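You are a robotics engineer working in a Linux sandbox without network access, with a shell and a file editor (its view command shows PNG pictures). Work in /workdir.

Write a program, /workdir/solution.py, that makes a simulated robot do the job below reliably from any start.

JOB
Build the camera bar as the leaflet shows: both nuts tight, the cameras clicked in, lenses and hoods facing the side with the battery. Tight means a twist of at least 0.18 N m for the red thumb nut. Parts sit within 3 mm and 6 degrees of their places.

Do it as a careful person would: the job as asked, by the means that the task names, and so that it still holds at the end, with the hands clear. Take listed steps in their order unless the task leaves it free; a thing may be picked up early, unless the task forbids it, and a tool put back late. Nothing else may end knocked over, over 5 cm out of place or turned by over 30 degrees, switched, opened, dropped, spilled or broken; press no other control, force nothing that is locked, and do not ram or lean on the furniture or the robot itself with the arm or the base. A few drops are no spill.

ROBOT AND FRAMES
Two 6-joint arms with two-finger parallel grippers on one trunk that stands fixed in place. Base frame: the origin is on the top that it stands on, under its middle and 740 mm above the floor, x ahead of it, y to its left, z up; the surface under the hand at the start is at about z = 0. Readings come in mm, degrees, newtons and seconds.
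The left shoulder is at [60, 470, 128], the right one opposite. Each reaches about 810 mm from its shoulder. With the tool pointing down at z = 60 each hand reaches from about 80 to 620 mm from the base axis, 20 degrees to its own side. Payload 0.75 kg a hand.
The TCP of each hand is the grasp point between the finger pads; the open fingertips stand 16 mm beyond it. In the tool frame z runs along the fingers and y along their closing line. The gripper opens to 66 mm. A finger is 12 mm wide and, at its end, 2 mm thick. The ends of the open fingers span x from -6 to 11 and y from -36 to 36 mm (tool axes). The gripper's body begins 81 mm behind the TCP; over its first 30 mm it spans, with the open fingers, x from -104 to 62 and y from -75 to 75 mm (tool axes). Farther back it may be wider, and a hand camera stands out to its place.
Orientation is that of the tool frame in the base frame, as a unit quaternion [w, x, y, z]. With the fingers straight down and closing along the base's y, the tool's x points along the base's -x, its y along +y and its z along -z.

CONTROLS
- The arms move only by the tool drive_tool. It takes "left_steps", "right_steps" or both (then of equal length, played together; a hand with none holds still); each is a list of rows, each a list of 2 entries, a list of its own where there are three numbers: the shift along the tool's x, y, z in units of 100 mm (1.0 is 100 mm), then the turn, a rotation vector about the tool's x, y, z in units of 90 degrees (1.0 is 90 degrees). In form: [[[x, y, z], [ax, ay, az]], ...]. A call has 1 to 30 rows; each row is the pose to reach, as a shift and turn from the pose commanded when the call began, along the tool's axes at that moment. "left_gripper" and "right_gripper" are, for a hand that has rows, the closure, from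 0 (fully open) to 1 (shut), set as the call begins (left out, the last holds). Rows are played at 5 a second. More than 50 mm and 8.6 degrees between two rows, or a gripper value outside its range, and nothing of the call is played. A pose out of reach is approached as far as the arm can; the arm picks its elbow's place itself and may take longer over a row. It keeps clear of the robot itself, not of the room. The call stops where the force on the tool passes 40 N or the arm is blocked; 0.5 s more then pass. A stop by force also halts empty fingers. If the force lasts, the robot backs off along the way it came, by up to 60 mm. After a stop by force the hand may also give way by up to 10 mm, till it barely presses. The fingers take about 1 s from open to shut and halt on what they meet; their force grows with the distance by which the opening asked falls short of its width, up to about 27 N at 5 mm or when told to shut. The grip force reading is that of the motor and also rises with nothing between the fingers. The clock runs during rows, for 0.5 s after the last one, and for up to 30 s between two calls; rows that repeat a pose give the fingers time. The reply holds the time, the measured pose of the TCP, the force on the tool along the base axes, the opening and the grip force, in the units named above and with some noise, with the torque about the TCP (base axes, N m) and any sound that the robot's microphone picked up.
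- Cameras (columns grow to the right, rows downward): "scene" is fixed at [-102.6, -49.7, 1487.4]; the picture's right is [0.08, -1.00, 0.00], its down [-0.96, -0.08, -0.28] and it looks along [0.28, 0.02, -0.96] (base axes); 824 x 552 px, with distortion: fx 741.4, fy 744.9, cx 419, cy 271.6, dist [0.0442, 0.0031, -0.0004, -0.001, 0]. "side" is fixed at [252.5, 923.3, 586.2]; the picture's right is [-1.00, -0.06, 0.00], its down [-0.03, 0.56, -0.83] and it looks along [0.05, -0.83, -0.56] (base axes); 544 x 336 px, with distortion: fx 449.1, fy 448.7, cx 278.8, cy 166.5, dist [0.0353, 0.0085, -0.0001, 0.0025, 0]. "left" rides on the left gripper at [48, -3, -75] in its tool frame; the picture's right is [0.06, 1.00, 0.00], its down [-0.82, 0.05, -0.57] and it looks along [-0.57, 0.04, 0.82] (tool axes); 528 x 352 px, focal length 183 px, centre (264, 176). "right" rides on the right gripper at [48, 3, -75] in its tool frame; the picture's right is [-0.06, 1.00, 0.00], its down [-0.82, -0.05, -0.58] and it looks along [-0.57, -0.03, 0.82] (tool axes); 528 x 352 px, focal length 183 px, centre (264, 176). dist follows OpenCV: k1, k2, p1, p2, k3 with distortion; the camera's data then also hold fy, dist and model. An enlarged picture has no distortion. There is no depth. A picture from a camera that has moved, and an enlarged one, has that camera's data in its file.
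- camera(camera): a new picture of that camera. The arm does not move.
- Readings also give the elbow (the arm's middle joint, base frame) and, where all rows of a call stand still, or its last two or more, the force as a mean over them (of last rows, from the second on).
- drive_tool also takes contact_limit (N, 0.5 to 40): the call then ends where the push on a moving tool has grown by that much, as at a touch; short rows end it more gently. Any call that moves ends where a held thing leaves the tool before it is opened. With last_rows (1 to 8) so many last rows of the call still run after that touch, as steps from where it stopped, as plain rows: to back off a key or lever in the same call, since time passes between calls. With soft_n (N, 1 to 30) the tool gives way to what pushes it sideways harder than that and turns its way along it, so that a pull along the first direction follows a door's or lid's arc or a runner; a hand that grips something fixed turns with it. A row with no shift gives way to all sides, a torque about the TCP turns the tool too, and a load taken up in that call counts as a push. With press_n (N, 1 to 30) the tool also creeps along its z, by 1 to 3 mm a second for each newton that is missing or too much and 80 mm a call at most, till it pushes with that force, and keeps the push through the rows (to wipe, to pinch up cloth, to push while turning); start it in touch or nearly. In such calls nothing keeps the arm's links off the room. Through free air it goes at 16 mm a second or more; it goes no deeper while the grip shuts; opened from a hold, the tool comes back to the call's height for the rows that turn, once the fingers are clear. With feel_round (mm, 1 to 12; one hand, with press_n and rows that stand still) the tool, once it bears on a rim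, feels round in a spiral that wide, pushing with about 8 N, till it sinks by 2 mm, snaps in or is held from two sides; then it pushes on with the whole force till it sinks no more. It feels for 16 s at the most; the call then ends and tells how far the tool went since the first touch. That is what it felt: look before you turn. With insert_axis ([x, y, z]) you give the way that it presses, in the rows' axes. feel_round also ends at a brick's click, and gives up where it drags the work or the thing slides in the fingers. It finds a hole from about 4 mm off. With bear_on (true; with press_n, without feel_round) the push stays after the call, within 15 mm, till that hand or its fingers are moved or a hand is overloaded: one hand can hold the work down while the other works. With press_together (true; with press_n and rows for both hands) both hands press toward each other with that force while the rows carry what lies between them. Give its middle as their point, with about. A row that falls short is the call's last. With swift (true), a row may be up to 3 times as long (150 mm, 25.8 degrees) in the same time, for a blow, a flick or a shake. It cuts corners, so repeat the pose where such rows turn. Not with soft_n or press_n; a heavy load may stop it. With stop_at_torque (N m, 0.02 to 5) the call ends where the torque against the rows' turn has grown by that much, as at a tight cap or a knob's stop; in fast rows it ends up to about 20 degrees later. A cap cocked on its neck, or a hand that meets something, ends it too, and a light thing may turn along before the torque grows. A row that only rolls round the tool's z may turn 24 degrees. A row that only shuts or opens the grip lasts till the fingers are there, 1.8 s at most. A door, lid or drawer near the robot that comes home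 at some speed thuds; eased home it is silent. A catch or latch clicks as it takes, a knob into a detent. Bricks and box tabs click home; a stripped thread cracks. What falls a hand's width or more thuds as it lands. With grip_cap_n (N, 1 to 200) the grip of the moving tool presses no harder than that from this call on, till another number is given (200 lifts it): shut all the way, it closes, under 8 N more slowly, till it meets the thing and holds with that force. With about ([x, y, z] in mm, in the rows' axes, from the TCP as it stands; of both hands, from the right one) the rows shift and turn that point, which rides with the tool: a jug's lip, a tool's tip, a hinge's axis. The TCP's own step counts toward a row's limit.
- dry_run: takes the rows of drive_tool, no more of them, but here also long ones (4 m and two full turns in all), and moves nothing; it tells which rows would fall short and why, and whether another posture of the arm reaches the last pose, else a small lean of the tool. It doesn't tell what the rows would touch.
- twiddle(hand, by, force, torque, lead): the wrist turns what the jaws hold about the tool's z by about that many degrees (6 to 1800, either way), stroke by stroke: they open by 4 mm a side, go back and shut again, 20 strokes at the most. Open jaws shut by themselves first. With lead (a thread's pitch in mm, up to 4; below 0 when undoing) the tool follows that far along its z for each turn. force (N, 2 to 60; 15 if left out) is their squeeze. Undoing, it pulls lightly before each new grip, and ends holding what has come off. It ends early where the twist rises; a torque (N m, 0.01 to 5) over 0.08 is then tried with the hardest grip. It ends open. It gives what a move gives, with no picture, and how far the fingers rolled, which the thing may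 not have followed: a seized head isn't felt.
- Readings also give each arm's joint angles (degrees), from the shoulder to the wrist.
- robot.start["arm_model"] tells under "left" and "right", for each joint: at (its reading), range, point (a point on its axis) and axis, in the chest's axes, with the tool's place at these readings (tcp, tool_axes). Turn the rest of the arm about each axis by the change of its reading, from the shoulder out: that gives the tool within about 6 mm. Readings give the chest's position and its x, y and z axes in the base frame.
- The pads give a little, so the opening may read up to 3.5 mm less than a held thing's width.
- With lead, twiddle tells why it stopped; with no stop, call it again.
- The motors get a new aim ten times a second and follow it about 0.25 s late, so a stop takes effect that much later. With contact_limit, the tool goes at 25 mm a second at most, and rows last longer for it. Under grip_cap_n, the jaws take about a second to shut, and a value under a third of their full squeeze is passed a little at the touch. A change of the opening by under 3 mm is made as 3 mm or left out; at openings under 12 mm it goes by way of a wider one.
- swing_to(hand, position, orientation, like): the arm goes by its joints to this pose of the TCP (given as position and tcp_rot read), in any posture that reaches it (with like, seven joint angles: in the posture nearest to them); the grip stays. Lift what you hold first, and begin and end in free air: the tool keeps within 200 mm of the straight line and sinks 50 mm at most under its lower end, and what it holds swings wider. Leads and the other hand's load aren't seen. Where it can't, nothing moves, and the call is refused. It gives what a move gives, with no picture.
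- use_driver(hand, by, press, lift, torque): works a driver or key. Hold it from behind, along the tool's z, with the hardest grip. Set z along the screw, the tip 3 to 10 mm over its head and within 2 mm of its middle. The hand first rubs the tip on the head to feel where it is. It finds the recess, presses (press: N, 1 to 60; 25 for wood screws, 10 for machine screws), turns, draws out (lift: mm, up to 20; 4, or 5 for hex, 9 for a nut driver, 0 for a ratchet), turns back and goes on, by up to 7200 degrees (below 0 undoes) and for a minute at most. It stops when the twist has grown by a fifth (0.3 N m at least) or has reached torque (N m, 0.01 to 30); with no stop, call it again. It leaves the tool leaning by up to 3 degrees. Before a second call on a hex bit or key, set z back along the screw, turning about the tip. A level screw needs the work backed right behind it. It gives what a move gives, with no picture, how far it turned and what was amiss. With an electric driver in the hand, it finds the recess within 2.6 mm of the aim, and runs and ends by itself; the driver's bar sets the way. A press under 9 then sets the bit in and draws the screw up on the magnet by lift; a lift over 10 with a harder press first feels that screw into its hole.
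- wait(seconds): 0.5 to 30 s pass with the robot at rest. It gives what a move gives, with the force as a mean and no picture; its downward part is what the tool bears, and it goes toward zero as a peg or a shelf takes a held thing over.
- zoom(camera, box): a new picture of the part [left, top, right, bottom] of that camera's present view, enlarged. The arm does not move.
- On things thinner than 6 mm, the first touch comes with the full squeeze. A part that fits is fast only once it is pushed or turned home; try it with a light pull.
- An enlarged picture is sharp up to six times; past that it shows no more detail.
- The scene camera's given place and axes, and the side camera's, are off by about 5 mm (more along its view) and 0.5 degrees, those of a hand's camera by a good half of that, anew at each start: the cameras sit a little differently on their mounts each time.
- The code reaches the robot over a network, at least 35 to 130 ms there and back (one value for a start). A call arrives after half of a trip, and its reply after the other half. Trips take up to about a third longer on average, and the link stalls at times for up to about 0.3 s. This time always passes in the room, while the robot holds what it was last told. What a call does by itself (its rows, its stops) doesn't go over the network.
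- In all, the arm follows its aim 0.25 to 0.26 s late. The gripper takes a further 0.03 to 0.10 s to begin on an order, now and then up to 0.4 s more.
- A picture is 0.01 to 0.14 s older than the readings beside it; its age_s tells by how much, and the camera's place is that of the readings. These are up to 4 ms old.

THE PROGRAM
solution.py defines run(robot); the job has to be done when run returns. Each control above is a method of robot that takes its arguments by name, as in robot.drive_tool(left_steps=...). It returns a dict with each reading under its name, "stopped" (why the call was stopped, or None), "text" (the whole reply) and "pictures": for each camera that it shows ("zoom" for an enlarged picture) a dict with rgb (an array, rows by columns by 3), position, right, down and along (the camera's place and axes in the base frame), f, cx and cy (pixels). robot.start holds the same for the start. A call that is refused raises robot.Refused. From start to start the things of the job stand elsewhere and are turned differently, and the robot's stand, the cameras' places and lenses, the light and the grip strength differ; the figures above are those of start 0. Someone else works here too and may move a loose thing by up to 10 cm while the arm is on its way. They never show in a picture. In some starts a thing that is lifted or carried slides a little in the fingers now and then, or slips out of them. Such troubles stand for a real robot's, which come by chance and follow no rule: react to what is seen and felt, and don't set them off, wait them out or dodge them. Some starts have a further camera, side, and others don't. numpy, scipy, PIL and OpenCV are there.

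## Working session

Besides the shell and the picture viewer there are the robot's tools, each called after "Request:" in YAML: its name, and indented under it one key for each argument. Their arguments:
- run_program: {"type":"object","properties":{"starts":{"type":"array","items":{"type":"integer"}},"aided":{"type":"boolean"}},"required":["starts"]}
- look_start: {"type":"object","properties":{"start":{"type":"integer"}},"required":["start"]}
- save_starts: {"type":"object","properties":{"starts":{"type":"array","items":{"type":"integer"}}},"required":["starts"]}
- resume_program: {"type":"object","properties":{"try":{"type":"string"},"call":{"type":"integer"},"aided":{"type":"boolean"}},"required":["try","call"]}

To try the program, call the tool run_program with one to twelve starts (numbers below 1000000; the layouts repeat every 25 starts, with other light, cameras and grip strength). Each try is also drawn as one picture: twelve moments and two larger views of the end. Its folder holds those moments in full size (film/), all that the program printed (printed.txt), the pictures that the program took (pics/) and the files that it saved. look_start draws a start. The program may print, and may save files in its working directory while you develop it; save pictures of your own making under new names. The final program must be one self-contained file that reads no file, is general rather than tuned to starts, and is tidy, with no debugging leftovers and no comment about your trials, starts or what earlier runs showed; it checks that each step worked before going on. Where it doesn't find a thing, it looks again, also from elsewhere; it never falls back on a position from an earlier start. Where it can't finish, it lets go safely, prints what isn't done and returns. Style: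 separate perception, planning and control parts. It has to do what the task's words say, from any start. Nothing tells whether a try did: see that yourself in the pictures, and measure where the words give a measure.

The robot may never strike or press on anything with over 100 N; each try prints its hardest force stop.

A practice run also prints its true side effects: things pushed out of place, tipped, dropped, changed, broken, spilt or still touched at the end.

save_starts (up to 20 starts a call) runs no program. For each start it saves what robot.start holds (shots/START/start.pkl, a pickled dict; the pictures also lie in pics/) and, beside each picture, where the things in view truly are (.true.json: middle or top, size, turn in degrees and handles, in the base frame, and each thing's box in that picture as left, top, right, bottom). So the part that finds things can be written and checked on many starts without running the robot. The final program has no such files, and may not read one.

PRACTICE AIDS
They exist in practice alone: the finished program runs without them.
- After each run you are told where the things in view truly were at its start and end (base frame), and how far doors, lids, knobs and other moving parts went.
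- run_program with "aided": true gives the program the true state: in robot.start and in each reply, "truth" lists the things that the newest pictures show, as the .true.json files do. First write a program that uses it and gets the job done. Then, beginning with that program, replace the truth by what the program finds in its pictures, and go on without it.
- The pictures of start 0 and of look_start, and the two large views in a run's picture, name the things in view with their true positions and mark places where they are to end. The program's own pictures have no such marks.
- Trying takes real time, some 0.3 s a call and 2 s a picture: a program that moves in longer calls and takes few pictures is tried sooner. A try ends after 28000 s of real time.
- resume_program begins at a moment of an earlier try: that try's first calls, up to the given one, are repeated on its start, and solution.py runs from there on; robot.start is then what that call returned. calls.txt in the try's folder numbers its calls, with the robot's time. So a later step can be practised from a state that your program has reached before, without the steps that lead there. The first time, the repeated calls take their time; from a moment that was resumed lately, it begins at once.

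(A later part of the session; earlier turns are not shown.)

```bash
cd /workdir && cat src/z_job.py; cat src/h_vantage.py
```

```text
# ======================================================================================
# THE JOB
# ======================================================================================

class Job:
    """Works through the leaflet."""

    TRIES = 12

    def __init__(self, robot):
        self.link = Link(robot)
        calibration = Calibration(robot.start)
        self.world = World(calibration.kinematics)
        self.arms = {hand: Arm(hand, self.link, calibration) for hand in HANDS}
        self.mover = Mover(self.world, self.arms)
        self.scout = Scout(self.world, calibration, Eyes(self.link, calibration, self.arms), self.mover)
        self.handler = Handler(self.world, self.mover, self.scout)
        self.fitter = Fitter(self.world, self.scout, self.handler)

    def build(self):
        self.persist(self.look_round)
        while self.world.next_step:
            self.persist(self.take_step)
            if not self.world.next_step:
                self.persist(lambda: self.scout.search(PARTS))

    def look_round(self):
        self.scout.calibrate()
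        self.scout.search([TRAY] + PARTS)

    def take_step(self):
        step = self.world.next_step
        checkpoint(step.kind.name)  # DEV
        self.handler.clear_way(step)
        if step.thing is None and not self.fitter.adopt(step):
            arm, end = self.handler.fetch(step)
            self.fitter.fit(arm, step, end)
        if not step.fast:
            self.fitter.make_fast(step)

    def persist(self, action):
        """Tries an action till it works, with the hands drawn back and a fresh look after each mishap."""
        for attempt in range(self.TRIES):
            try:
                if attempt:
                    self.recover()
                action()
                self.world.shunned.clear()
                return
            except (Mishap, ValueError) as mishap:
                print(f"Trying again: {mishap}.")
                log("MISHAP", mishap, _tb.format_exc() if isinstance(mishap, ValueError) else "")  # DEV
        raise Failure("no try has worked")

    def recover(self):
        self.handler.recover()
        if self.world.surveyed:
            self.scout.search(PARTS)

    def give_up(self, reason):
        """Puts down what the hands hold, draws them clear and tells what is left to do."""
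        left = [step.kind.name for step in self.world.steps if not step.fast]
        print(f"Stopped: {reason}. Not built in: {', '.join(left) or 'nothing'}.")
        log("NOT DONE", reason, _tb.format_exc()[-900:])  # DEV
        for arm in sorted(self.arms.values(), key=lambda arm: arm.thing is not None):
            with contextlib.suppress(Mishap):
                self.handler.back_off(arm)
                if arm.thing:
                    self.handler.unload(arm)
                self.mover.park(arm)


def run(robot):
    job = Job(robot)
    job = dev_begin(job)  # DEV
    try:
        job.build()
    except Exception as trouble:
        job.give_up(trouble)


# ======================================================================================
# PLANNING: where to look from
# ======================================================================================

def vantages(router, mount, point, distances, clear, slant=55):
    """Joint angles with which the hand's camera sees a point over its fingers, with so many mm of room."""
    random, count = np.random.default_rng(0), 1500
    angles = random.uniform((0, 180 - slant, 0), (360, 180, 360), (count, 3))
    sights = frame(Rotation.from_euler("ZYZ", angles, degrees=True).as_matrix(), point)
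    sights[:, :3, 3] -= sights[:, :3, 2] * random.uniform(*distances, (count, 1))
    joints = router.kinematics.solve(sights @ turn(0, -17) @ inverse(mount))
    joints = joints[router.kinematics.room(joints) > 8]
    return joints[router.clearance(joints, clear + 1) > clear]


def is_hidden(point, cameras, obstacles):
    """Whether an obstacle stands between a point and each of some cameras' poses."""
    sights = frame(np.eye(3), np.linspace(point, cameras[:, :3, 3], 12)[2:])
    return (Boxes.between(((-8, -8, -8), (8, 8, 8))).at(sights).clearance(obstacles) < 0).any(axis=0)


def showings(router, thing, grasp, view):
    """Joint angles with which a held thing turns the side with its spots to a fixed camera, high over the table."""
    kinematics = router.kinematics
    joints = np.random.default_rng(0).uniform((-90, -40, 26, -100, 12, -160), (90, 25, 90, 100, 80, 160), (40000, 6))
    joints = joints[kinematics.room(joints) > 3]
    poses = kinematics.forward(joints) @ inverse(grasp.pose)
    middles, normals = poses[:, :3, 3], poses[:, :3, :3] @ thing.kind.spots[0, 1]
    facing = (unit(view.pose[:3, 3] - middles) * normals).sum(axis=1)
    good = (facing > 0.7) & (middles[:, 0] > 160) & (middles[:, 2] < 860) & view.inside(view.project(middles)[0], 70)
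    joints, poses = joints[good], poses[good]
    free = router.clearance(joints) > 29
    joints, poses = joints[free][:150], poses[free][:150]
    hand, spots = gripper_boxes(grasp.width), thing.kind.spots.sum(axis=1)
    bare = [not kinematics.body(q, hand).shape().hides(view.pose[:3, 3], apply(pose, spots)).any()
            for q, pose in zip(joints, poses)]
    return joints[np.array(bare, bool)]


def nut_stroke(router, place):
    """Joint angles along the longest clockwise roll of the hand round a nut's place, leaning no more than it must."""
    kinematics, best = router.kinematics, np.zeros((0, 6))
    away = place[:2, 3] - kinematics.shoulder[:2, 3]
    facing = shift(*place[:3, 3]) @ turn(2, np.degrees(np.arctan2(away[1], away[0])))
    for lean in range(0, 21, 2):
        tool = facing @ shift(z=11.5 + lean / 12) @ turn(1, 180 - lean) @ shift(*-PINCH)
        joints = np.repeat(kinematics.solve(np.array([tool, tool @ shift(z=-30)]))[:, None], 33, axis=1)
        joints[..., 5] = np.linspace(-160, 160, 33)
        blocked = ((kinematics.room(joints) < 4) | (router.clearance(joints) < 0.5)).any(axis=0)
        ends = np.flatnonzero(np.r_[True, blocked, True])
        longest = np.diff(ends).argmax()
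        best = max(best, joints[0, ends[longest]:ends[longest + 1] - 1], key=len)
        if len(best) > 17:
            break
    return best


def unloading(router, held, spots):
    """The tool's pose that brings the boxes held in it down over one of some spots, as flat and as free as can be."""
    spins = np.array([turn(2, yaw) @ turn(1, 180 + lean) for yaw in range(0, 360, 45) for lean in range(-45, 46, 15)])
    lowest, own = ((spins[:, 2, :3] @ boxes.shape().points.T).min(axis=1) for boxes in (router.in_hand, held))
    tilts = np.degrees(np.arccos(np.abs(spins[:, 2, :3] @ held.poses[0, :3, :3]).max(axis=1).clip(0, 1)))
    tools = (spots[:, None] @ frame(spins[:, :3, :3], np.outer(2 - lowest, Z))).reshape(-1, 4, 4)
    costs = np.tile(own - lowest + tilts / 4, len(spots))
    joints = router.kinematics.solve(np.array([tools, shift(z=40) @ tools]))
    good = np.flatnonzero((router.kinematics.room(joints) > 10).all(axis=0))
    good = good[np.argsort(costs[good])[:1500]]
    above_floor = Router(router.kinematics, router.in_hand, router.obstacles.above(TRAY_FLOOR + 1))
    room = above_floor.clearance(joints[:, good]).min(axis=0)
    return tools[good[np.where(room > 8, costs[good] - room / 3, np.inf).argmin()]] if (room > 8).any() else None


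def slides_of(thing, obstacles):
    """Free shifts of a thing on its level, those first that leave it most room or would tip it onto its bottom."""
    bottom, boxes = thing.middle[2] - thing.kind.height(thing.pose) / 2, thing.kind.boxes.at(thing.pose)
    fixed, ways = obstacles.above(bottom + 4), np.array([turn(2, angle)[:3, 0] for angle in range(0, 360, 15)])
    slides = ways * np.arange(10, 101, 10)[:, None, None]
    room = boxes.at(frame(np.eye(3), slides)).clearance(fixed)
    free = np.minimum.accumulate(room) > np.clip(boxes.clearance(fixed), -4, 3) - 1
    slides, ends = slides[2::2][free[2::2]], thing.middle + slides[2::2][free[2::2]]
    column = Boxes.between(((-10, -10, 0), (10, 10, 300))).at(frame(np.eye(3), ends))
    beyond = np.linalg.norm(ends - np.clip(ends, (140, -400, 0), (460, 400, 300)), axis=1)
    return slides[np.argsort(beyond + 60 * unit(slides) @ thing.pose[:3, 2] - column.clearance(fixed, 120.0))]


def shoving(router, thing, slide):
    """The poses at which the shut fingers come down behind a thing, begin a slide and end it, or None."""
    boxes, way, height = thing.kind.boxes.at(thing.pose), unit(slide), thing.kind.height(thing.pose)
    inside = Boxes.between(((-1, -1, -1), (1, 1, 1))).at(frame(np.eye(3), thing.middle - np.outer(range(150), way)))
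    side = thing.middle - way * np.flatnonzero(inside.clearance(boxes) < 0).max(initial=0)
    tips = np.array([shift(*side - gap * way + (height / 2 - low) * Z) for gap in (11, 19, 27) for low in (7, 12)])
    spins = np.array([turn(2, yaw) @ turn(1, 180 + lean) @ turn(2, roll) @ shift(z=-16)
                      for lean in (0, 20, 35, 50, 62) for yaw in range(0, 360, 30) for roll in range(0, 360, 90)])
    tools = (tips @ spins[:, None]).reshape(-1, 4, 4)
    moves = [shift(*share * (slide + 11 * way)) @ tools for share in (0, 0.33, 0.67, 1)]
    keys = np.array([tools @ shift(z=-45), *moves, moves[-1] @ shift(z=-45)])
    joints = router.kinematics.solve(keys)
    good = (router.kinematics.room(joints) > 3).all(axis=0) & (router.in_hand.at(keys[:2]).clearance(boxes) > 3).all(0)
    good[good] = (router.clearance(joints[:, good], 3.0) > 2).all(axis=0)
    return keys[[0, 1, 4], good.argmax()] if good.any() else None


class HoleSearch:
    """Where an opening is likely to be, round where it was seen, given the spots at which a part did not go in.

    drift is how far from its aim the part tends to land.
    """

    def __init__(self):
        self.spots = np.array(list(itertools.product(np.linspace(-4, 4, 21), repeat=2)))
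        self.expected, self.untried = np.exp(-0.5 * (self.spots ** 2).sum(axis=1) / 1.3 ** 2), np.ones(len(self.spots))
        self.drift = np.zeros(2)

    def nearness(self, spots):
        return np.exp(-(np.linalg.norm(self.spots - spots[:, None], axis=-1) / 1.1) ** 4)

    @property
    def aim(self):
        return self.spots[(self.nearness(self.spots) @ (self.expected * self.untried)).argmax()] - self.drift

    def rule_out(self, landings):
        """Takes in where the part has come to rest on the rim, pushed lightly at first and then harder."""
        self.drift = self.drift + 0.4 * np.clip(landings[0] - self.aim - self.drift, -2, 2)
        self.untried *= 1 - 0.9 * self.nearness(np.array(landings)).max(axis=0)

    def fade(self):
        """Makes the tries so far count for less, as the opening is to be seen anew."""
        self.untried **= 0.85
```

```bash
cd /workdir && cat src/f_world.py src/m_scout.py
```

```text
# ======================================================================================
# PLANNING: what stands where
# ======================================================================================

class Thing:
    """A thing that lies flat on a level, or askew if that is None.

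    votes tell how well each of its kind's lookalikes suits what has been seen, familiar that there is little doubt
    about how it lies, and vetted that it has been made sure that a hand can still take it when its turn comes.
    """

    def __init__(self, kind, pose, level):
        self.kind, self.pose, self.level = kind, pose, level
        self.votes, self.familiar, self.vetted = np.zeros(len(kind.lookalikes)), False, False

    @property
    def middle(self):
        return apply(self.pose, self.kind.middle)

    @property
    def options(self):
        """The lookalikes that it may still be."""
        return [k for k, votes in enumerate(self.votes) if votes > self.votes.max() - 1.0]

    @property
    def levelled(self):
        return self.pose if self.level is None else self.kind.levelled(self.pose, self.level)

    def found_at(self, pose, level):
        """Takes the pose that a close look has shown; if that is quite another, the votes so far are void."""
        pose = self.kind.alike(pose, self.pose)
        if gap_between(self.pose, pose)[1] > 45:
            self.votes[:] = 0.0
        self.pose, self.level, self.familiar = pose, level, True

    def vote(self, votes):
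        """Takes in votes, and takes the thing to be turned as the best lookalike; tells that turn."""
        alikes, votes = self.kind.lookalikes, self.votes + votes
        best, votes = alikes[votes.argmax()], np.maximum(votes - votes.max(), -2.5)
        self.pose = self.pose @ best
        self.votes = np.array([votes[np.argmin([np.abs(best @ a - b).max() for b in alikes])] for a in alikes])
        return best


class World:
    """The things that have been found, the build's steps, and the room that the robot must keep out of.

    doubted holds things that were not there when a hand came, missed the place where each kind was last lost, and
    shunned the (hand, pose) pairs that led to mishaps. The room is free up to side on the right and far ahead.
    """

    TABLE = Boxes.between(((-400, -900, -100), (1100, 900, 0)))
    UNKNOWN = Boxes.between(((0, -400, 0), (700, 400, 120)), ((200, -600, 0), (700, 600, 120)))
    MAST = Boxes.between(((-52, -52, 0), (52, 52, 45)), ((-300, -32, 0), (32, 32, 900)))

    def __init__(self, kinematics):
        self.kinematics, self.steps = kinematics, leaflet_steps()
        self.clear()

    def clear(self):
        self.things, self.doubted, self.shunned, self.missed = [], [], [], {}
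        self.surveyed, self.side, self.far = False, 580.0, 660.0

    def of(self, *kinds):
        return [thing for thing in self.things if thing.kind in kinds]

    def add(self, kind, pose):
        """Notes a thing; as it stands on the table, the wall can only begin beyond it."""
        middle, flat = apply(pose, kind.middle), np.abs(pose[2, :3]).max() > 0.998
        level = 0.0 if kind in (FOOT, TRAY, LEAFLET) else self.level_at(middle) if flat else None
        self.things.append(Thing(kind, pose, level))
        self.side = max(self.side, -middle[1] + 50)
        self.far = max(self.far, pose[0, 3] + 200 if kind is LEAFLET else middle[0] + 45)
        return self.things[-1]

    def lose(self, thing):
        self.things.remove(thing)
        if thing.familiar:
            self.missed[thing.kind] = thing.middle

    def drop(self, thing):
        """Loses a thing that has slipped from a hand, unless it was right over its place, where it may sit now."""
        step, self.missed[thing.kind] = self.next_step, thing.middle
        place = thing.kind.alike(self.place_of(step), thing.pose)
        if step.kind is thing.kind and is_near(place, thing.pose, step.depth + 22, 25):
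            thing.pose, thing.level, thing.familiar = place, None, False
        else:
            self.lose(thing)

    def forget(self, thing):
        self.lose(thing)
        self.doubted.append(thing)

    def doubt_at(self, kind, point):
        """What speaks against a thing at a point: vain looks there, a loss far from it, or the foot without a loss."""
        letdowns = sum(thing.kind is kind and np.linalg.norm(thing.middle - point) < 15 for thing in self.doubted)
        away = np.hypot(*(self.missed.get(kind, point) - point)[:2])
        on_foot = kind not in self.missed and self.level_at(point) > TRAY_FLOOR
        return 0.15 * (letdowns + np.clip(away / 150 - 0.8, 0, 1) + on_foot)

    def lacking(self, kinds):
        """How many things are yet to be found of each of these kinds that is not complete."""
        return {kind: kind.count - len(self.of(kind)) for kind in kinds if len(self.of(kind)) < kind.count}

    @property
    def foot(self):
        return self.of(FOOT)[0]

    @property
    def built(self):
        return [self.foot] + [step.thing for step in self.steps if step.thing]

    @property
    def next_step(self):
        return next((step for step in self.steps if not step.fast), None)

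    @property
    def exposed(self):
        """The steps whose parts are only put on, with nothing on them yet, so that they could be knocked off."""
        covered = [carrier for step in self.steps if step.thing for carrier in step.carriers]
        return [step for step in self.steps
                if step.thing and (step.kind in (CRADLE, HOOD) or not step.fast) and step not in covered]

    def reopen(self, step):
        self.lose(step.thing)
        step.thing, step.turns, step.fast = None, 0.0, False

    def loose(self, *kinds):
        return [thing for thing in self.of(*kinds) if thing not in self.built]

    @staticmethod
    def move(things, pose):
        """Moves the first of some things to a pose, and the others with it."""
        change = pose @ np.linalg.inv(things[0].pose)
        for thing in things:
            thing.pose = change @ thing.pose

    @staticmethod
    def shape_of(things):
        """Some things as one shape, in the frame of the first."""
        shape = Shape()
        for thing in things:
            shape.add(thing.kind.shape, inverse(things[0].pose) @ thing.pose)
        return shape

    def place_of(self, step):
        """Where a step's part goes, given how the parts that carry it sit."""
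        nominal = self.foot.pose @ step.place
        if not step.carriers or not all(carrier.thing for carrier in step.carriers):
            return nominal
        if step.kind is RAIL:
            a, b = (apply(carrier.thing.pose, (0, 0, 126)) for carrier in step.carriers)
            return shift(*(a + b) / 2 - 26 * Z) @ turn(2, np.degrees(np.arctan2(*(b - a)[1::-1])))
        carrier = step.carriers[0]
        seat = carrier.kind.alike(carrier.thing.pose, self.foot.pose @ carrier.place)
        place = seat @ inverse(carrier.place) @ step.place
        return frame(nominal[:3, :3], place[:3, 3]) if step.kind is NUT else place

    def last_step(self, kind):
        return [step for step in self.steps if step.kind is kind][-1]

    def boxes_before(self, step):
        """The room that the parts will take which have yet to be built in before a step."""
        return [early.kind.boxes.at(self.foot.pose @ early.place) for early in self.steps[:self.steps.index(step)]
                if not early.thing]

    def gate_of(self, step):
        """The shift from a step's place to where the hand comes down."""
        return shift(*-step.gate * self.foot.pose[:3, 1])

    def level_at(self, point):
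        """The height of what a thing would lie on at a point."""
        for kind, half, level in ((FOOT, (122, 63), 14.0), (TRAY, (138, 143), TRAY_FLOOR)):
            if any((np.abs(apply(inverse(thing.pose), point)[:2]) < half).all() for thing in self.of(kind)):
                return level
        return 0.0

    def level_under(self, thing):
        """The height from which a thing rises, though it may lean on something."""
        if thing.level is not None:
            return thing.level
        return max(self.level_at(thing.middle), thing.middle[2] - thing.kind.height(thing.pose) / 2 - 12)

    def overlaps(self, thing, pose):
        """Whether a thing at a pose would be where another part is known to be."""
        boxes = thing.kind.boxes.at(pose)
        return any(other.familiar and boxes.clearance(other.kind.boxes.at(other.pose)) < -9
                   for other in self.loose(thing.kind) if other is not thing)

    def spots(self, step):
        """Poses all over that part of the table and the trays which the hands reach well."""
        points = itertools.product(range(90, 500, step), range(-440, 441, step))
        return np.array([shift(x, y, self.level_at((x, y, 0))) for x, y in points])

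    def near(self, point, distance):
        return [thing for thing in self.things
                if np.linalg.norm(thing.middle - point) < distance + np.linalg.norm(thing.kind.size) / 2]

    def shapes_near(self, point, *without, within=150):
        """The (shape, pose) pairs that may hide what is at a point."""
        return [(thing.kind.shape, thing.pose) for thing in self.near(point, within) if thing not in without]

    def obstacles(self, *without):
        """The table first, the robot's mast, the room beyond the table, and the things."""
        wall = Boxes.between(((-400, -self.side - 200, 0), (1100, -self.side, 1200)),
                             ((self.far, -900, 0), (1100, 900, 1200)))
        return Boxes.join(self.TABLE, self.MAST, wall, *(() if self.surveyed else (self.UNKNOWN,)),
                          *(thing.kind.boxes.at(thing.pose) for thing in self.things if thing not in without))


# ======================================================================================
# CONTROL: looking, to keep the world up to date
# ======================================================================================

class Scout:
    """Moves the cameras about, and enters what they show in the world and in the calibration."""

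    STANDING = doubt_of(2.0, 2.0, 0.8, 0.3, 0.3, 1.0)
    SLIDING = doubt_of(0.5, 0.5, 0.1, 0.15, 0.15, 0.4)

    def __init__(self, world, calibration, eyes, mover):
        self.world, self.calibration, self.eyes, self.mover = world, calibration, eyes, mover
        self.arms = mover.arms

    def calibrate(self):
        """Lets all cameras see the foot, and begins again if it has been moved meanwhile."""
        for _ in range(4):
            self.world.clear()
            self.search([FOOT])
            if not self.world.of(FOOT):
                raise Mishap("the foot is not to be found")
            foot = self.world.foot
            view = self.eyes.close("scene", apply(foot.pose, FOOT.shape.points), 30)
            before = Fit([view], FOOT.shape, foot.pose, doubt_of(5, 5, 10, 0.7, 0.7, 2))
            self.calibration.begin(foot.pose)
            self.calibration.add(view, before.pose, before.information)
            seen = [self.sight_foot(arm) for arm in self.arms.values()]
            self.clear_view()
            later = self.eyes.close("scene", apply(foot.pose, FOOT.shape.points), 30)
            later.pose = view.pose
            after = Fit([later], FOOT.shape, before.pose, doubt_of(5, 5, 0.02, 0.01, 0.01, 2))
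            log("calibration", seen, before.score, after.score, gap_between(before.pose, after.pose), self.calibration.values)  # DEV
            if all(seen) and after.score > 0.8 * before.score and is_near(before.pose, after.pose, 1.5, 0.7):
                self.world.clear()
                self.world.add(FOOT, self.calibration.foot())
                self.mover.margins = dict.fromkeys(HANDS, 0.0)
                return
        raise Failure("the cameras could not be calibrated on the foot")

    def sight_foot(self, arm, count=9):
        """Looks at the foot from postures that differ as much as they can; tells whether enough of them saw it."""
        self.mover.park(self.mover.other(arm))
        groups = [vantages(self.mover.router(arm), arm.mount, self.world.foot.middle, distances, 20, 65)
                  for distances in ((240, 360), (360, 600))]
        choices, far = np.vstack(groups), np.repeat([0, 1], [len(group) for group in groups])
        novelty, good = np.full(len(choices), 90.0), 0
        for _ in range(2 * count):
            index = self.mover.go_near(arm, choices, -60 * novelty + 1e4 * far * (good < 2))
            if index is None:
                break
            apart = np.linalg.norm((choices - choices[index]) * (1, 1.5, 1.5, 0.6, 1, 0.3), axis=1)
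            novelty = np.minimum(novelty, apart)
            wide, foot = self.eyes.wide(arm.hand), self.calibration.foot()
            doubt = self.calibration.foot_doubt(wide)
            rough = Fit.anywhere(wide, FOOT.shape, foot, doubt, count=12)
            close = self.eyes.close(arm.hand, apply(rough.pose, FOOT.shape.points))
            fit = Fit([close], FOOT.shape, foot, doubt, start=rough.pose)
            log("  foot", rough.score, fit.score, fit.seen, twist_between(foot, fit.pose))  # DEV
            keep_picture(close, [(FOOT.shape, fit.pose)], "cal")  # DEV
            if fit.score > 0.55 and fit.seen > 50:
                self.calibration.add(close, fit.pose, fit.information)
                good += 1
                if good == count:
                    break
        return good >= count - 3

    def clear_view(self):
        for arm in self.arms.values():
            self.mover.park(arm)

    def search(self, kinds):
        """Looks for the things of these kinds that the world lacks, from one place after another till it has them.

        Things that have been lost may lie anyhow; the more views fail to show them, the less clear they need be.
        """
        self.clear_view()
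        scene, lost, surveys = self.eyes.table(), self.world.surveyed, []
        if lost:
            self.review(scene)
        elif self.take_from(self.survey(scene, 0), kinds, 0.76):
            return
        for count, view in enumerate(itertools.chain([scene], self.hand_views())):
            surveys.append(self.survey(view, 2 if lost else 1))
            least = max(0.84 - 0.03 * count, 0.62) if lost else 0.76
            if any(self.take_from(survey, kinds, least) for survey in surveys):
                return
        self.world.doubted.clear()

    def survey(self, view, effort):
        return Survey(view, self.world.level_at, self.world.doubt_at, effort)

    def review(self, view):
        """Follows the build in the scene camera's view, and forgets the things that have left their places."""
        world, survey = self.world, self.survey(view, 0)
        shape, around = world.shape_of(world.built), view.around(world.foot.middle, 330, 1.4)
        for spread in (3, 15, 50):
            fit = Fit.anywhere(around, shape, world.foot.levelled, doubt_of(spread, spread, 1, 0.2, 0.2, spread / 4))
            log("  review build", fit.score, twist_between(world.foot.pose, fit.pose))  # DEV
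            if fit.score > 0.5:
                world.move(world.built, fit.pose)
                break
        for step in world.exposed:
            if self.is_gone(survey, step.thing):
                world.reopen(step)
        for step in world.steps:  # DEV
            if step.kind in (CRADLE, HOOD) and not step.thing and all(c.thing for c in step.carriers):  # DEV
                log("  absent?", self.is_gone(survey, Thing(step.kind, world.place_of(step), None)))  # DEV
        for thing in world.built:
            survey.take(thing.kind, thing.pose)
        for thing in set(world.loose(*PARTS)) - {arm.thing for arm in self.arms.values()}:
            mark = survey.examine(thing.kind, thing.levelled)[0]
            log("  review", thing.kind.name, mark)  # DEV
            if mark is not None and mark < 0.5:
                world.lose(thing)

    def is_gone(self, survey, thing):
        """Whether a survey shows neither the colour nor the edges of a part that was built in."""
        mark, others = survey.examine(thing.kind, thing.pose)[0], self.world.shapes_near(thing.middle, thing)
        fit = Fit([survey.plain.around(thing.middle, 70, 0.6)], thing.kind.shape, thing.pose, self.STANDING, others)
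        log("  review built", thing.kind.name, mark, fit.score)  # DEV
        return mark is not None and mark < 0.6 and fit.score < 0.55

    def hand_views(self):
        """Views from the hands all over the table, beginning near where things were missed."""
        points = list(itertools.product((330, 130, 520), (-480, -300, -100, 100, 300, 480)))
        misses = [place[:2] for kind, place in self.world.missed.items() if self.world.lacking([kind])]
        for x, y in sorted(points, key=lambda point: min((np.hypot(*(point - place)) for place in misses), default=0)):
            arm = self.arms["left" if y > 0 else "right"]
            self.mover.park(self.mover.other(arm))
            choices = vantages(self.mover.router(arm), arm.mount, np.array([x, y, 0.0]), (330, 420), 25)
            if self.mover.go_near(arm, choices, 2000 * arm.kinematics.forward(choices)[:, 2, 2]) is not None:
                yield self.eyes.wide(arm.hand)

    def take_from(self, survey, kinds, least):
        """Enters the missing things that earn a least mark in a survey; tells whether all are known now."""
        world = self.world
        for thing in world.things:
            survey.take(thing.kind, thing.pose)
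        if survey.view.camera == "scene" and not world.of(LEAFLET):
            world.side = max(world.side, survey.right_edge())
            world.add(LEAFLET, survey.leaflet())
        for group in ([FOOT, TRAY], PARTS):
            for kind, pose in survey.find(world.lacking(kind for kind in group if kind in kinds), least):
                thing = world.add(kind, pose)
                thing.familiar = not survey.effort
                beside = [other.kind for other in world.near(pose[:3, 3], 0)]
                if kind is UPRIGHT and pose[2, 2] > 0.99 and HOLDER not in beside:
                    world.add(HOLDER, pose)
                if survey.effort < 2:
                    thing.vote(votes_in(survey.plain, kind, pose) * {CAMERA: 1.0, HOOD: 0.5}.get(kind, 0.0))
        world.surveyed = world.surveyed or kinds != [FOOT]
        return not world.lacking(kind for kind in kinds if kind is not TRAY)

    def go_over(self, thing):
        """Takes an empty hand to where it has a close view of a thing; tells the arm, if one got there."""
        for arm in self.mover.nearest_first(thing.middle):
            self.mover.park(self.mover.other(arm))
            choices = vantages(self.mover.router(arm), arm.mount, thing.middle, (170, 250), 15, 45)
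            hidden = is_hidden(thing.middle, arm.kinematics.forward(choices) @ arm.mount, self.world.obstacles(thing))
            if not arm.thing and self.mover.go_near(arm, choices, 1e4 * hidden) is not None:
                return arm
        return None

    def visit(self, thing):
        """Finds afresh how a loose thing lies; tells whether a hand got there."""
        arm, thing.familiar = self.go_over(thing), False
        if arm:
            self.inspect(arm, thing)
        return bool(arm)

    def inspect(self, arm, thing):
        """Finds a loose thing, and those round it, from where the hand stands."""
        kind, guess, wide = thing.kind, thing.levelled, self.eyes.wide(arm.hand)
        others = self.world.shapes_near(thing.middle, thing, *self.world.of(TRAY))
        close = self.eyes.close(arm.hand, apply(guess, kind.shape.points), 18 if thing.familiar else 35)
        views = [wide.around(thing.middle, np.linalg.norm(kind.size) + 30, 0.6), close]
        lie, level = Lie(views, kind, guess, thing.level is not None, others), self.world.level_under(thing)
        log("  inspect", kind.name, lie.fit.score, lie.fit.seen, twist_between(guess, lie.fit.pose))  # DEV
        if lie.fit.score < 0.65 or not thing.familiar:
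            lie.reconsider(level)
        keep_picture(close, [(kind.shape, lie.fit.pose)], "see")  # DEV
        if not lie.convinces(thing.familiar) or self.world.overlaps(thing, lie.fit.pose):
            self.world.forget(thing)
            raise Mishap(f"the {kind.name} is not where it was")
        for holder in self.world.of(HOLDER) if kind is UPRIGHT and lie.fit.pose[2, 2] > 0.99 else ():
            if np.linalg.norm(holder.pose[:3, 3] - thing.pose[:3, 3]) < 20:
                holder.pose = lie.fit.pose
        thing.found_at(lie.fit.pose, level if lie.flat else None)
        thing.vote(votes_in(close, kind, thing.pose, others) * (0.4 if kind is HOOD else 1.0))
        for other in set(self.world.near(thing.middle, 70)) & set(self.world.loose(TRAY, *PARTS)) - {thing}:
            around = self.world.shapes_near(other.middle, other)
            fit = Fit([wide], other.kind.shape, other.levelled, Lie.FLAT / 2, around)
            log("   neighbour", other.kind.name, fit.score, fit.seen, twist_between(other.pose, fit.pose))  # DEV
            if fit.score > 0.55 and fit.seen > 8:
                other.pose = fit.pose

    def find_held(self, arm, views):
        """Finds how the held thing sits in the hand; tells whether it has slid far."""
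        thing, tool = arm.thing, views[0].tool
        guess, others = tool @ inverse(arm.grasp.pose), self.world.shapes_near(thing.middle, thing)
        fit = fit_pinched(views, thing.kind, guess, tool @ shift(*PINCH), others)
        log("  held", fit.score, fit.seen, twist_between(inverse(tool) @ guess, inverse(tool) @ fit.pose))  # DEV
        if not shows(views[-1], thing.kind, fit):
            keep_picture(views[-1], [(thing.kind.shape, fit.pose)], "lost")  # DEV
            raise Mishap(f"the {thing.kind.name} is not where the hand should have it")
        thing.pose = fit.pose
        arm.grasp = Grasp(inverse(thing.pose) @ tool, arm.grasp.width)
        return not is_near(guess, fit.pose, 12, 14)

    def check_held(self, arm):
        """Looks at the held thing; tells the turn by which it has been taken for one of its lookalikes."""
        thing = arm.thing
        thing.pose = arm.pose @ inverse(arm.grasp.pose)
        views = [self.eyes.wide(arm.hand), self.eyes.close(arm.hand, apply(thing.pose, thing.kind.shape.points))]
        self.find_held(arm, views)
        keep_picture(views[-1], [(thing.kind.shape, thing.pose)], "held")  # DEV
        return self.vote_held(arm, views[-1], thing.pose)

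    @staticmethod
    def vote_held(arm, view, pose):
        alike = arm.thing.vote(votes_in(view, arm.thing.kind, pose))
        arm.grasp.pose = inverse(alike) @ arm.grasp.pose
        return alike

    def show(self, arm):
        """Holds a thing up to the scene camera, a few times if need be, to see which way round it is."""
        thing = arm.thing
        for _ in range(3):
            choices = showings(self.mover.router(arm), thing, arm.grasp, self.eyes.outlook("scene"))
            heights, strides = arm.kinematics.forward(choices)[:, 2, 3], Router.stride(choices, arm.joints)
            if self.mover.go_near(arm, choices, 2.0 * heights - 2.0 * np.minimum(strides, 200)) is None:
                break
            view = self.eyes.close("scene", apply(thing.pose, thing.kind.shape.points), 30)
            view.blockers = [(finger_shape(arm.opening), arm.pose)]
            views = [view.around(thing.middle, 80, 0.7), view]
            fit = Fit.closely(views, thing.kind.shape, thing.pose, doubt_of(5, 5, 4, 1, 1, 1))
            log("  shown", fit.score, twist_between(thing.pose, fit.pose))  # DEV
            keep_picture(view, [(thing.kind.shape, fit.pose)], "show")  # DEV
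            self.vote_held(arm, view, fit.pose)
            if len(thing.options) == 1:
                break

    def find_build(self, views):
        """Finds the build, and then its bar and its foot apart, as the uprights have some play between them."""
        world = self.world
        others = world.shapes_near(world.foot.middle, *world.built, *world.of(TRAY, LEAFLET), within=280)
        fit = Fit.closely(views, world.shape_of(world.built), world.foot.levelled, self.STANDING, others)
        log("  build", fit.score, fit.seen, twist_between(world.foot.pose, fit.pose))  # DEV
        if fit.score < 0.45:
            keep_picture(views[0], [(world.shape_of(world.built), fit.pose)], "lost")  # DEV
            raise Mishap("the foot is not where it was")
        world.move(world.built, fit.pose)
        bar = [thing for thing in world.built if thing.kind in (RAIL, NUT, CRADLE, CAMERA, HOOD)]
        if bar:
            self.refine(views, bar, world.of(UPRIGHT))
            self.refine(views, [thing for thing in world.built if thing.kind in (FOOT, RECORDER, BATTERY)])

    def refine(self, views, things, riders=()):
        """Follows things that may have slid a little together, and takes others along with them."""
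        others = self.world.shapes_near(things[0].middle, *things, within=230)
        fit = Fit(views, self.world.shape_of(things), things[0].pose, self.SLIDING, others, (4, 3, 2))
        log("  refine", things[0].kind.name, len(things), fit.score, fit.seen, twist_between(things[0].pose, fit.pose))  # DEV
        if fit.score > 0.5:
            self.world.move([*things, *riders], fit.pose)

    def find_stud(self, views, upright):
        """Follows an upright's stud, which has play in the rail's hole."""
        nuts = [(nut.kind.shape, nut.pose) for nut in self.world.of(NUT)]
        fit = Fit.closely(views, stud_shape(112), upright.pose, doubt_of(1.2, 1.2, 0.1, 0.05, 0.05, 0.05), nuts)
        log("  stud", fit.score, fit.seen, twist_between(upright.pose, fit.pose))  # DEV
        if fit.score > 0.45:
            upright.pose = fit.pose

    def site_views(self, arm, step):
        """A wide view, and close ones of where a step's part meets what carries it."""
        place, (a, b, _) = self.world.place_of(step), step.kind.size / 2
        if step.kind is RAIL:
            points = [[(x, 0, 0), (x, 0, 45)] for x in STUD_X]
        else:
            points = [list(itertools.product((-a, a), (-b, b), (0, step.depth + 30)))]
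        return [self.eyes.wide(arm.hand)] + [self.eyes.close(arm.hand, apply(place, group)) for group in points]

    def take_aim(self, arm, step):
        """Finds the held part and what will carry it in the same pictures; tells the tool's pose that brings it in."""
        thing, views = arm.thing, self.site_views(arm, step)
        if self.find_held(arm, views):
            raise Mishap(f"the {thing.kind.name} has slid in the hand")
        self.find_build(views)
        for carrier in step.carriers:
            if step.kind is NUT:
                self.find_stud(views, carrier.thing)
            else:
                self.refine(views, [carrier.thing])
        keep_picture(views[-1], [(thing.kind.shape, thing.pose), (self.world.shape_of(self.world.built), self.world.foot.pose)], "aim")  # DEV
        return thing.kind.alike(self.world.place_of(step) @ step.entry, thing.pose) @ arm.grasp.pose

    def find_at_place(self, arm, step, thing):
        """Finds how a part sits that has been let go at its place; tells whether it is there."""
        views = self.site_views(arm, step)
        self.find_build(views)
        place = thing.kind.alike(self.world.place_of(step), thing.pose)
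        others = self.world.shapes_near(thing.middle, thing)
        fits = [Fit.closely(views, thing.kind.shape, guess, doubt_of(1.5, 1.5, 3.0, 2.0, 2.0, 2.0), others)
                for guess in (place, nudged(place, twist_between(place, thing.pose) * 0.6))]
        fit = max(fits, key=lambda fit: fit.score)
        log("  seat", fit.score, fit.seen, twist_between(np.eye(4), inverse(place) @ fit.pose))  # DEV
        keep_picture(views[-1], [(thing.kind.shape, fit.pose), (self.world.shape_of(self.world.built), self.world.foot.pose)], "seat")  # DEV
        if not shows(views[-1], thing.kind, fit):
            return False
        thing.pose, thing.level = fit.pose, None
        return True
```

```bash
cd /workdir && cat src/g_planner.py
```

```text
# ======================================================================================
# PLANNING: ways through the room
# ======================================================================================

class Router:
    """Plans one arm's ways among fixed boxes, with the boxes that ride on its tool."""

    def __init__(self, kinematics, in_hand, obstacles):
        self.kinematics, self.in_hand = kinematics, in_hand
        self.obstacles, self.base = obstacles, kinematics.base()

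    def clearance(self, joints, enough=30.0):
        body = self.kinematics.body(joints, self.in_hand)
        return np.minimum(body.clearance(self.obstacles, enough), self.own_room(joints, enough))

    def own_room(self, joints, enough):
        """How far the hand keeps from the base of its own arm."""
        return self.in_hand.at(self.kinematics.forward(joints)).clearance(self.base, enough)

    @staticmethod
    def stride(a, b):
        """About how far the hand's farthest corner moves between joint angles, in mm."""
        return np.linalg.norm((a - b) * (9, 9, 7, 4, 4, 2), axis=-1)

    def route(self, start, goal, trail=()):
        """Joint angles from the start to the goal, with straight stretches between them, or None.

        trail holds joint angles by which the arm has come, and which may lead it out again.
        """
        for clear in (24.0, 13.0, 6.0):
            way = self._route(start, goal, trail, clear)
            if way is not None:
                return way
        return None

    def _route(self, start, goal, trail, clear):
        """A way that keeps so many mm clear; near its two ends it may be as tight as they are."""
        ends = np.array([start, goal])
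        tools, tight = self.kinematics.forward(ends), self.clearance(ends)

        def free(a, b):
            joints = np.linspace(a, b, int(self.stride(a, b) / 14) + 2)
            away = np.linalg.norm(self.kinematics.forward(joints)[:, None, :3, 3] - tools[:, :3, 3], axis=-1)
            needed = np.minimum((np.minimum(tight, clear) - 1.5 + 0.25 * np.maximum(away - 45, 0)).min(axis=1), clear)
            return (self.clearance(joints) >= needed).all()

        if free(start, goal):
            return ends
        random = np.random.default_rng(0)
        exits = [shift(*far * way) @ tool for tool in tools for far in (45, 85, 145) for way in
                 (Z, -tool[:3, 2], *(turn(2, yaw_of(tool) + angle)[:3, 0] + 0.05 * Z for angle in range(0, 360, 45)))]
        lifted = [end - (0, up, bend, 0, -0.5 * (up + bend), 0)
                  for end in ends for up in (8, 18, 32, 46) for bend in (-15, 0, 20)]
        swung = [end + (waist, 0, 0, 0, 0, 0) for end in ends for waist in (-60, -30, 30, 60)]
        nodes = np.vstack([self.kinematics.solve(np.array(exits)), lifted, swung, *trail])
        least = min(tight.min() - 1.5, clear)
        for spread in (0, 20) if clear < 10 else (0,):
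            stray = nodes[random.integers(len(nodes), size=3 * spread)] + random.normal(0, spread, (3 * spread, 6))
            nodes = np.vstack([nodes, stray])
            nodes = nodes[(self.kinematics.room(nodes) > -2) & (self.clearance(nodes) > least)]
            way = self._search(np.vstack([ends, nodes]), least, free)
            if way is not None:
                return way
        return None

    def _search(self, nodes, least, free):
        """The shortest way from the first node to the second whose stretches prove free.

        While none does, ever more points of all long stretches are tried at once for the least clearance.
        """
        lengths, proven = self.stride(nodes[:, None], nodes) + 60.0, set()
        for attempt in range(200):
            share = {6: 0.5, 12: 0.27, 18: 0.73, 40: 0.13, 50: 0.87}.get(attempt)
            if share:
                a, b = np.nonzero(np.triu(lengths > 250))
                hit = self.clearance(nodes[a] + share * (nodes[b] - nodes[a]), least + 1) < least
                lengths[a[hit], b[hit]] = lengths[b[hit], a[hit]] = 0.0
            before = dijkstra(lengths, indices=1, return_predecessors=True)[1]
            if before[0] < 0:
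                return None
            way = [0]
            while way[-1] != 1:
                way.append(before[way[-1]])
            for a, b in sorted(set(zip(way, way[1:])) - proven, key=lambda pair: lengths[pair]):
                if not free(nodes[a], nodes[b]):
                    lengths[a, b] = lengths[b, a] = 0.0
                    break
                proven.add((a, b))
            else:
                return nodes[way]
        return None


# ======================================================================================
# PLANNING: grasps, and where to set a part down to grasp it anew
# ======================================================================================

PINCH = 9.0 * Z

# For each kind: the axis along which the fingers close, its width there, and the points to pinch, best first.
GRIPS = {
    UPRIGHT: [(1, 20.0, [(0, 0, 78), (0, 0, 58)])],
    RAIL: [(1, 36.0, [(0, 0, 9.5), (0, 0, 11), (0, 0, 12.5), (0, 0, 13.5)])],
    NUT: [(1, 25.5, [(0, 0, 10), (0, 0, 12), (0, 0, 5)])],
    CRADLE: [(1, 34.8, [(0, 0, 11), (0, 0, 14), (0, 0, 7), (14, 0, 11)]),
             (0, 58.8, [(0, 0, 13), (0, 0, 10), (0, 0, 7)])],
    CAMERA: [(0, 52.0, [(0, 0, 42), (0, 0, 31), (0, 0, 20)]), (1, 28.0, [(0, 0, 44), (0, 0, 31), (0, 0, 18)])],
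    HOOD: [(0, 58.8, [(0, 4, 15), (0, 4, 11)])],
    BATTERY: [(1, 28.0, [(x, 0, 50) for x in (5, 0, 10, 15, 20)] + [(0, 0, 32), (0, 0, 14)])],
    RECORDER: [(1, 50.0, [(0, 0, 20)] + [(x, 0, 22.5) for x in (0, 12, 6, 18)] + [(0, 0, 8)])],
}
AWKWARD_GRIPS = {
    RAIL: [(axis, 13.8, [(0, 0, 20.4), (0, 0, 21.5)]) for axis in (0, 1)],
    CAMERA: [(2, 62.0, [(0, 0, 31)])],
    HOOD: [(1, 49.5, [(0, 0, 19)])],
    BATTERY: [(2, 64.0, [(0, 0, 32)])],
}


class Grasp:
    """A pose of the tool in a part's frame, with the part's width between the fingers."""

    def __init__(self, pose, width, cost=0.0):
        self.pose, self.width, self.cost = pose, width, cost
        self.opening = min(width + 9.0, 66.0)


def grasps_of(kind, awkward):
    """The grasps all round a kind; the awkward ones, across it, by a peg or by the fingertips, are for tight spots."""
    angles = [a + b for a in (0, 90, 180, 270) for b in (0, 5, 10, 15, 22, 30, 38, 45, 52, 60, 68, 75, 80, 85)]
    grasps, body = [], kind.boxes[0]
    for order, (axis, width, points) in enumerate(GRIPS[kind] + awkward * AWKWARD_GRIPS.get(kind, [])):
        across, cost = (turn(2, 90), np.eye(4), turn(0, 90))[axis], 0.4 * order if order < len(GRIPS[kind]) else 3.0
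        for (rank, point), angle, flip in itertools.product(enumerate(points), angles, (0, 180)):
            pose = shift(*point) @ across @ turn(1, angle) @ turn(2, flip) @ shift(*-PINCH)
            for back in (0, 5, 10) if awkward else (0,):
                if not back or (np.abs(apply(inverse(body.poses) @ pose, (0, 0, 11 - back))) < body.halves).all():
                    grasps.append(Grasp(pose @ shift(z=-back), width, cost + 0.25 * rank + 0.4 * back))
    return grasps


class Transfer:
    """One carry: the hand takes the part, seen as lying at start, with a grasp and sets it down at end."""

    def __init__(self, hand, grasp, start, end, last, cost):
        self.hand, self.grasp, self.start, self.end, self.last, self.cost = hand, grasp, start, end, last, cost


class Station:
    """A pose at which a part is taken or set down, with the cost of each hand and grasp there.

    rise is how far the part is lifted there, back how far the open hand draws back, tilt how far it may lean,
    and gate a shift by which the lifted part comes in. With skew, the fingers may come askew by so many degrees,
    and turn the part as they shut.
    """

    RISE, CLEAR = 34.0, 34.0

    def __init__(self, planner, pose, rise=RISE, back=42.0, tilt=62.0, weight=1.0, gate=np.eye(4), skew=0.0):
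        self.planner, self.rise, self.back, self.gate, self.checked = planner, rise, back, gate, False
        kind = planner.kind
        skews = [kind.about_middle(turn(axis, side * skew)) for axis in range(3) for side in (-1, 1) if skew]
        self.poses = np.array([pose @ change @ same for change in [np.eye(4), *skews] for same in kind.symmetries])
        self.tools = self.poses[:, None] @ planner.poses
        self.costs = np.full((len(HANDS),) + self.tools.shape[:2], np.inf)
        lean = np.degrees(np.arccos(np.clip(-self.tools[..., 2, 2], -1, 1)))
        askew = np.abs(self.tools[..., :3, 1] @ pose[:3, :3]).max(axis=-1) < 0.999
        usable = (lean <= tilt) & (np.abs(self.tools[..., 2, 1]) < 0.6)
        usable[len(kind.symmetries):] &= askew[len(kind.symmetries):]
        tools = self.tools[usable]
        lever = np.linalg.norm((apply(pose, kind.middle) - tools[:, :3, 3] - tools[:, :3, :3] @ PINCH)[:, :2], axis=1)
        cost = weight * (lean[usable] / 35) ** 2 + lever / 25 + 4.0 * askew[usable] * bool(skew)
        for index, hand in enumerate(HANDS):
            kinematics = planner.world.kinematics[hand]
            joints = kinematics.solve(self.key_poses(tools))
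            room, stretch = kinematics.room(joints), np.maximum(33 - joints[..., 2].min(axis=0), 0)
            strain = np.maximum(1 - room[0] / 22, 0) ** 2 * 1.5 + (stretch / 6) ** 2
            self.costs[index][usable] = np.where(room.min(axis=0) > 1.5, cost + strain, np.inf)
            self.costs[index] += 1.2 * sum(np.maximum(1 - self.distances(tool) / 36, 0)
                                           for used, tool in planner.world.shunned if used == hand) ** 2

    def distances(self, tool):
        """How far each grasp's tool is from a pose, a degree counting for about as much as a mm."""
        return np.linalg.norm((self.tools - tool)[..., :3, :] * (50, 50, 50, 1), axis=(-2, -1))

    def key_poses(self, tools):
        keys = [tools, tools @ shift(z=-self.back), shift(z=self.rise) @ tools]
        return np.array(keys + [self.gate @ key for key in keys[1:] if self.gate[:3, 3].any()])

    def check(self, obstacles, least=1.0):
        """Rules out the grasps with which the robot's boxes come nearer than least to an obstacle or the parked arm.

        Those that leave the fingers little room get dearer, and so do those near the base, which the robot may refuse.
        """
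        self.checked, planner = True, self.planner
        part, play = planner.kind.boxes.at(self.poses[0]), 0.9 if planner.daring else 1.9
        for (index, hand), opening in itertools.product(enumerate(HANDS), set(planner.openings)):
            which = np.isfinite(self.costs[index]) & (planner.openings == opening)
            if not which.any():
                continue
            tools, fingers = self.tools[which], gripper_boxes(opening)
            router = Router(planner.world.kinematics[hand], fingers, Boxes.join(obstacles, planner.parked[hand]))
            keys = self.key_poses(tools)
            between = np.concatenate([keys, [tools @ shift(z=-self.back / 2), shift(z=self.rise / 2) @ tools]])
            joints = router.kinematics.solve(between)
            free = (router.clearance(joints).min(axis=0) > least) & (fingers.at(tools).clearance(part) > play)
            roomy = fingers.grown(np.array([4, 4, -1])).at(tools).clearance(obstacles[1:])
            cramped = np.clip(-roomy / 4, 0, 1) + (4 - router.own_room(joints[:3], 40.0).min(axis=0) / 10) ** 2
            self.costs[index][which] += np.where(free, cramped, np.inf)

    def favour(self, hand, tool):
        """Makes all grasps dearer but those of this hand with the tool near this pose."""
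        self.costs += 1.5
        self.costs[HANDS.index(hand)] -= np.clip(1.5 - self.distances(tool) / 12, 0, 1.5)

    @property
    def best(self):
        """The cost of each hand and grasp with the best of the part's symmetries."""
        return self.costs.min(axis=1).ravel()


class GraspPlanner:
    """Finds the cheapest chain of carries that brings a part to a step's place.

    held is the hand and grasp that have it now. The first carry only sets the part aside if its step is not yet due,
    or if it is held and still not plain which way round it is. daring is 1 to allow awkward grasps and little
    room, and 2 to allow skew fingers too.
    """

    REGRASP = 3.0

    def __init__(self, world, thing, step, parked, held=None, daring=0):
        self.world, self.thing, self.kind, self.step = world, thing, thing.kind, step
        self.parked, self.held, self.daring, self.unsure = parked, held, daring, len(thing.options) > 1
        self.early = step is not world.next_step or bool(held) and self.unsure
        self.grasps = ([held[1]] if held else []) + grasps_of(thing.kind, daring > 0)
        self.poses = np.array([grasp.pose for grasp in self.grasps])
        self.openings = np.array([grasp.opening for grasp in self.grasps])
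        self.own = np.tile([grasp.cost for grasp in self.grasps], len(HANDS))
        self.future = Boxes.join(world.obstacles(thing), *world.boxes_before(step))

    def hemmed_in(self):
        """Whether the room and the grown build will leave hardly any grasp, even with all loose parts gone."""
        start, world = Station(self, self.thing.pose), self.world
        start.check(Boxes.join(world.obstacles(*world.loose(*PARTS)), *world.boxes_before(self.step)))
        return np.isfinite(start.costs).sum() < 6

    def plan(self, near=None):
        """The first carry of the best chain, or None; near is a hand and a pose that it had better keep."""
        if self.held:
            start, first = None, np.full(len(self.own), np.inf)
            first[HANDS.index(self.held[0]) * len(self.grasps)] = 0.0
        else:
            start = Station(self, self.thing.pose, skew=13.0 * (self.daring > 1 and self.kind is not NUT))
            start.check(self.world.obstacles(self.thing))
            if near:
                start.favour(*near)
            first = start.best
            if self.unsure:
                covers_spots = np.abs(self.poses[:, :3, 1] @ self.kind.spots[0, 1]) > 0.7
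                first += 6.0 * np.tile(covers_spots, len(HANDS))
        if not np.isfinite(first).any():
            return None
        step = self.step
        goal = Station(self, self.world.place_of(step) @ step.entry, step.depth + 10, Station.CLEAR, step.lean, 2.0,
                       self.world.gate_of(step))
        goal.check(self.future, -1.0 if self.daring else 1.0)
        direct = None if self.early else self.chain(start, first, goal, [])
        return direct if direct and direct.cost <= 5 else self.chain(start, first, goal, self.free_stations())

    def chain(self, start, first, goal, stations):
        """The first carry of the best chain by way of up to three stations, which are checked only as they are used."""
        fresh = np.tile(np.where((np.arange(len(self.grasps)) == 0) & bool(self.held), np.inf, 0.0), len(HANDS))
        while True:
            values, chain = goal.best + self.own, []
            costs = np.array([station.best for station in stations]).reshape(-1, len(values))
            for level in range(3 if stations else 0):
                onward = costs + values + fresh
                via = costs + onward.min(axis=1, keepdims=True) + self.REGRASP + self.own
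                if self.early and level == 2:
                    values = np.full(len(values), np.inf)
                chain.insert(0, (via.min(axis=0) < values, via.argmin(axis=0), onward.argmin(axis=1)))
                values = np.minimum(values, via.min(axis=0))
            choice = int(np.argmin(first + values))
            if not np.isfinite(first[choice] + values[choice]):
                return None
            used, link = [], choice
            for better, station, onward in chain:
                if better[link]:
                    used.append(stations[station[link]])
                    link = onward[station[link]]
            if all(station.checked for station in used):
                break
            next(station for station in used if not station.checked).check(self.future)
        hand, grasp = divmod(choice, len(self.grasps))
        start, end = (s and s.poses[s.costs[hand, :, grasp].argmin()] for s in (start, (used + [goal])[0]))
        return Transfer(HANDS[hand], self.grasps[grasp], start, end, not used, first[choice] + values[choice])

    def free_stations(self):
        """Stations at free spots of the table and the trays, for the ways in which the part stands well."""
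        kind, world = self.kind, self.world
        fixed = Boxes.join(world.obstacles(self.thing)[1:], *(arm.base() for arm in world.kinematics.values()))
        spots = world.spots(20)
        on_pocket = world.foot.pose @ shift(-25, -30, 28)
        stations = [Station(self, on_pocket)] if kind is RAIL and kind.boxes.at(on_pocket).clearance(fixed) > -1 else []
        overturns = [alike for alike in kind.lookalikes if alike[2, 2] < 0]
        for rest, overturn in itertools.product(kind.rests.values(), [np.eye(4)] + overturns):
            if self.worth_resting(rest @ overturn):
                for yaw in range(0, 360 // len(kind.symmetries), 30):
                    poses = spots @ turn(2, yaw) @ rest @ overturn
                    room = kind.boxes.at(poses).clearance(fixed.above(TRAY_FLOOR + 1), 60.0)
                    stations += [Station(self, poses[k]) for k in self.spread_out(spots, room)]
        return stations

    def worth_resting(self, lying):
        """Whether to set the part down in this way: upright or as it lies, or any way while it is far from upright."""
        up = self.thing.pose[2, :3]
        return (lying[2, 2] > 0.9 or lying[2, :3] @ up > 0.9 or up[2] < (0.3 if self.daring else -0.3)
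                or self.kind is CAMERA and lying[2, 1] > 0.9)

    @staticmethod
    def spread_out(spots, room):
        """The roomiest spots near some points between and before the arms."""
        chosen = set()
        for point in ((200, 0), (170, -130), (170, 130), (330, -200), (330, 200), (380, -370), (380, 370)):
            merit = np.where(room > 14, room - 0.25 * np.linalg.norm(spots[:, :2, 3] - point, axis=1), -np.inf)
            if np.isfinite(merit.max()):
                chosen.add(int(merit.argmax()))
        return chosen
```

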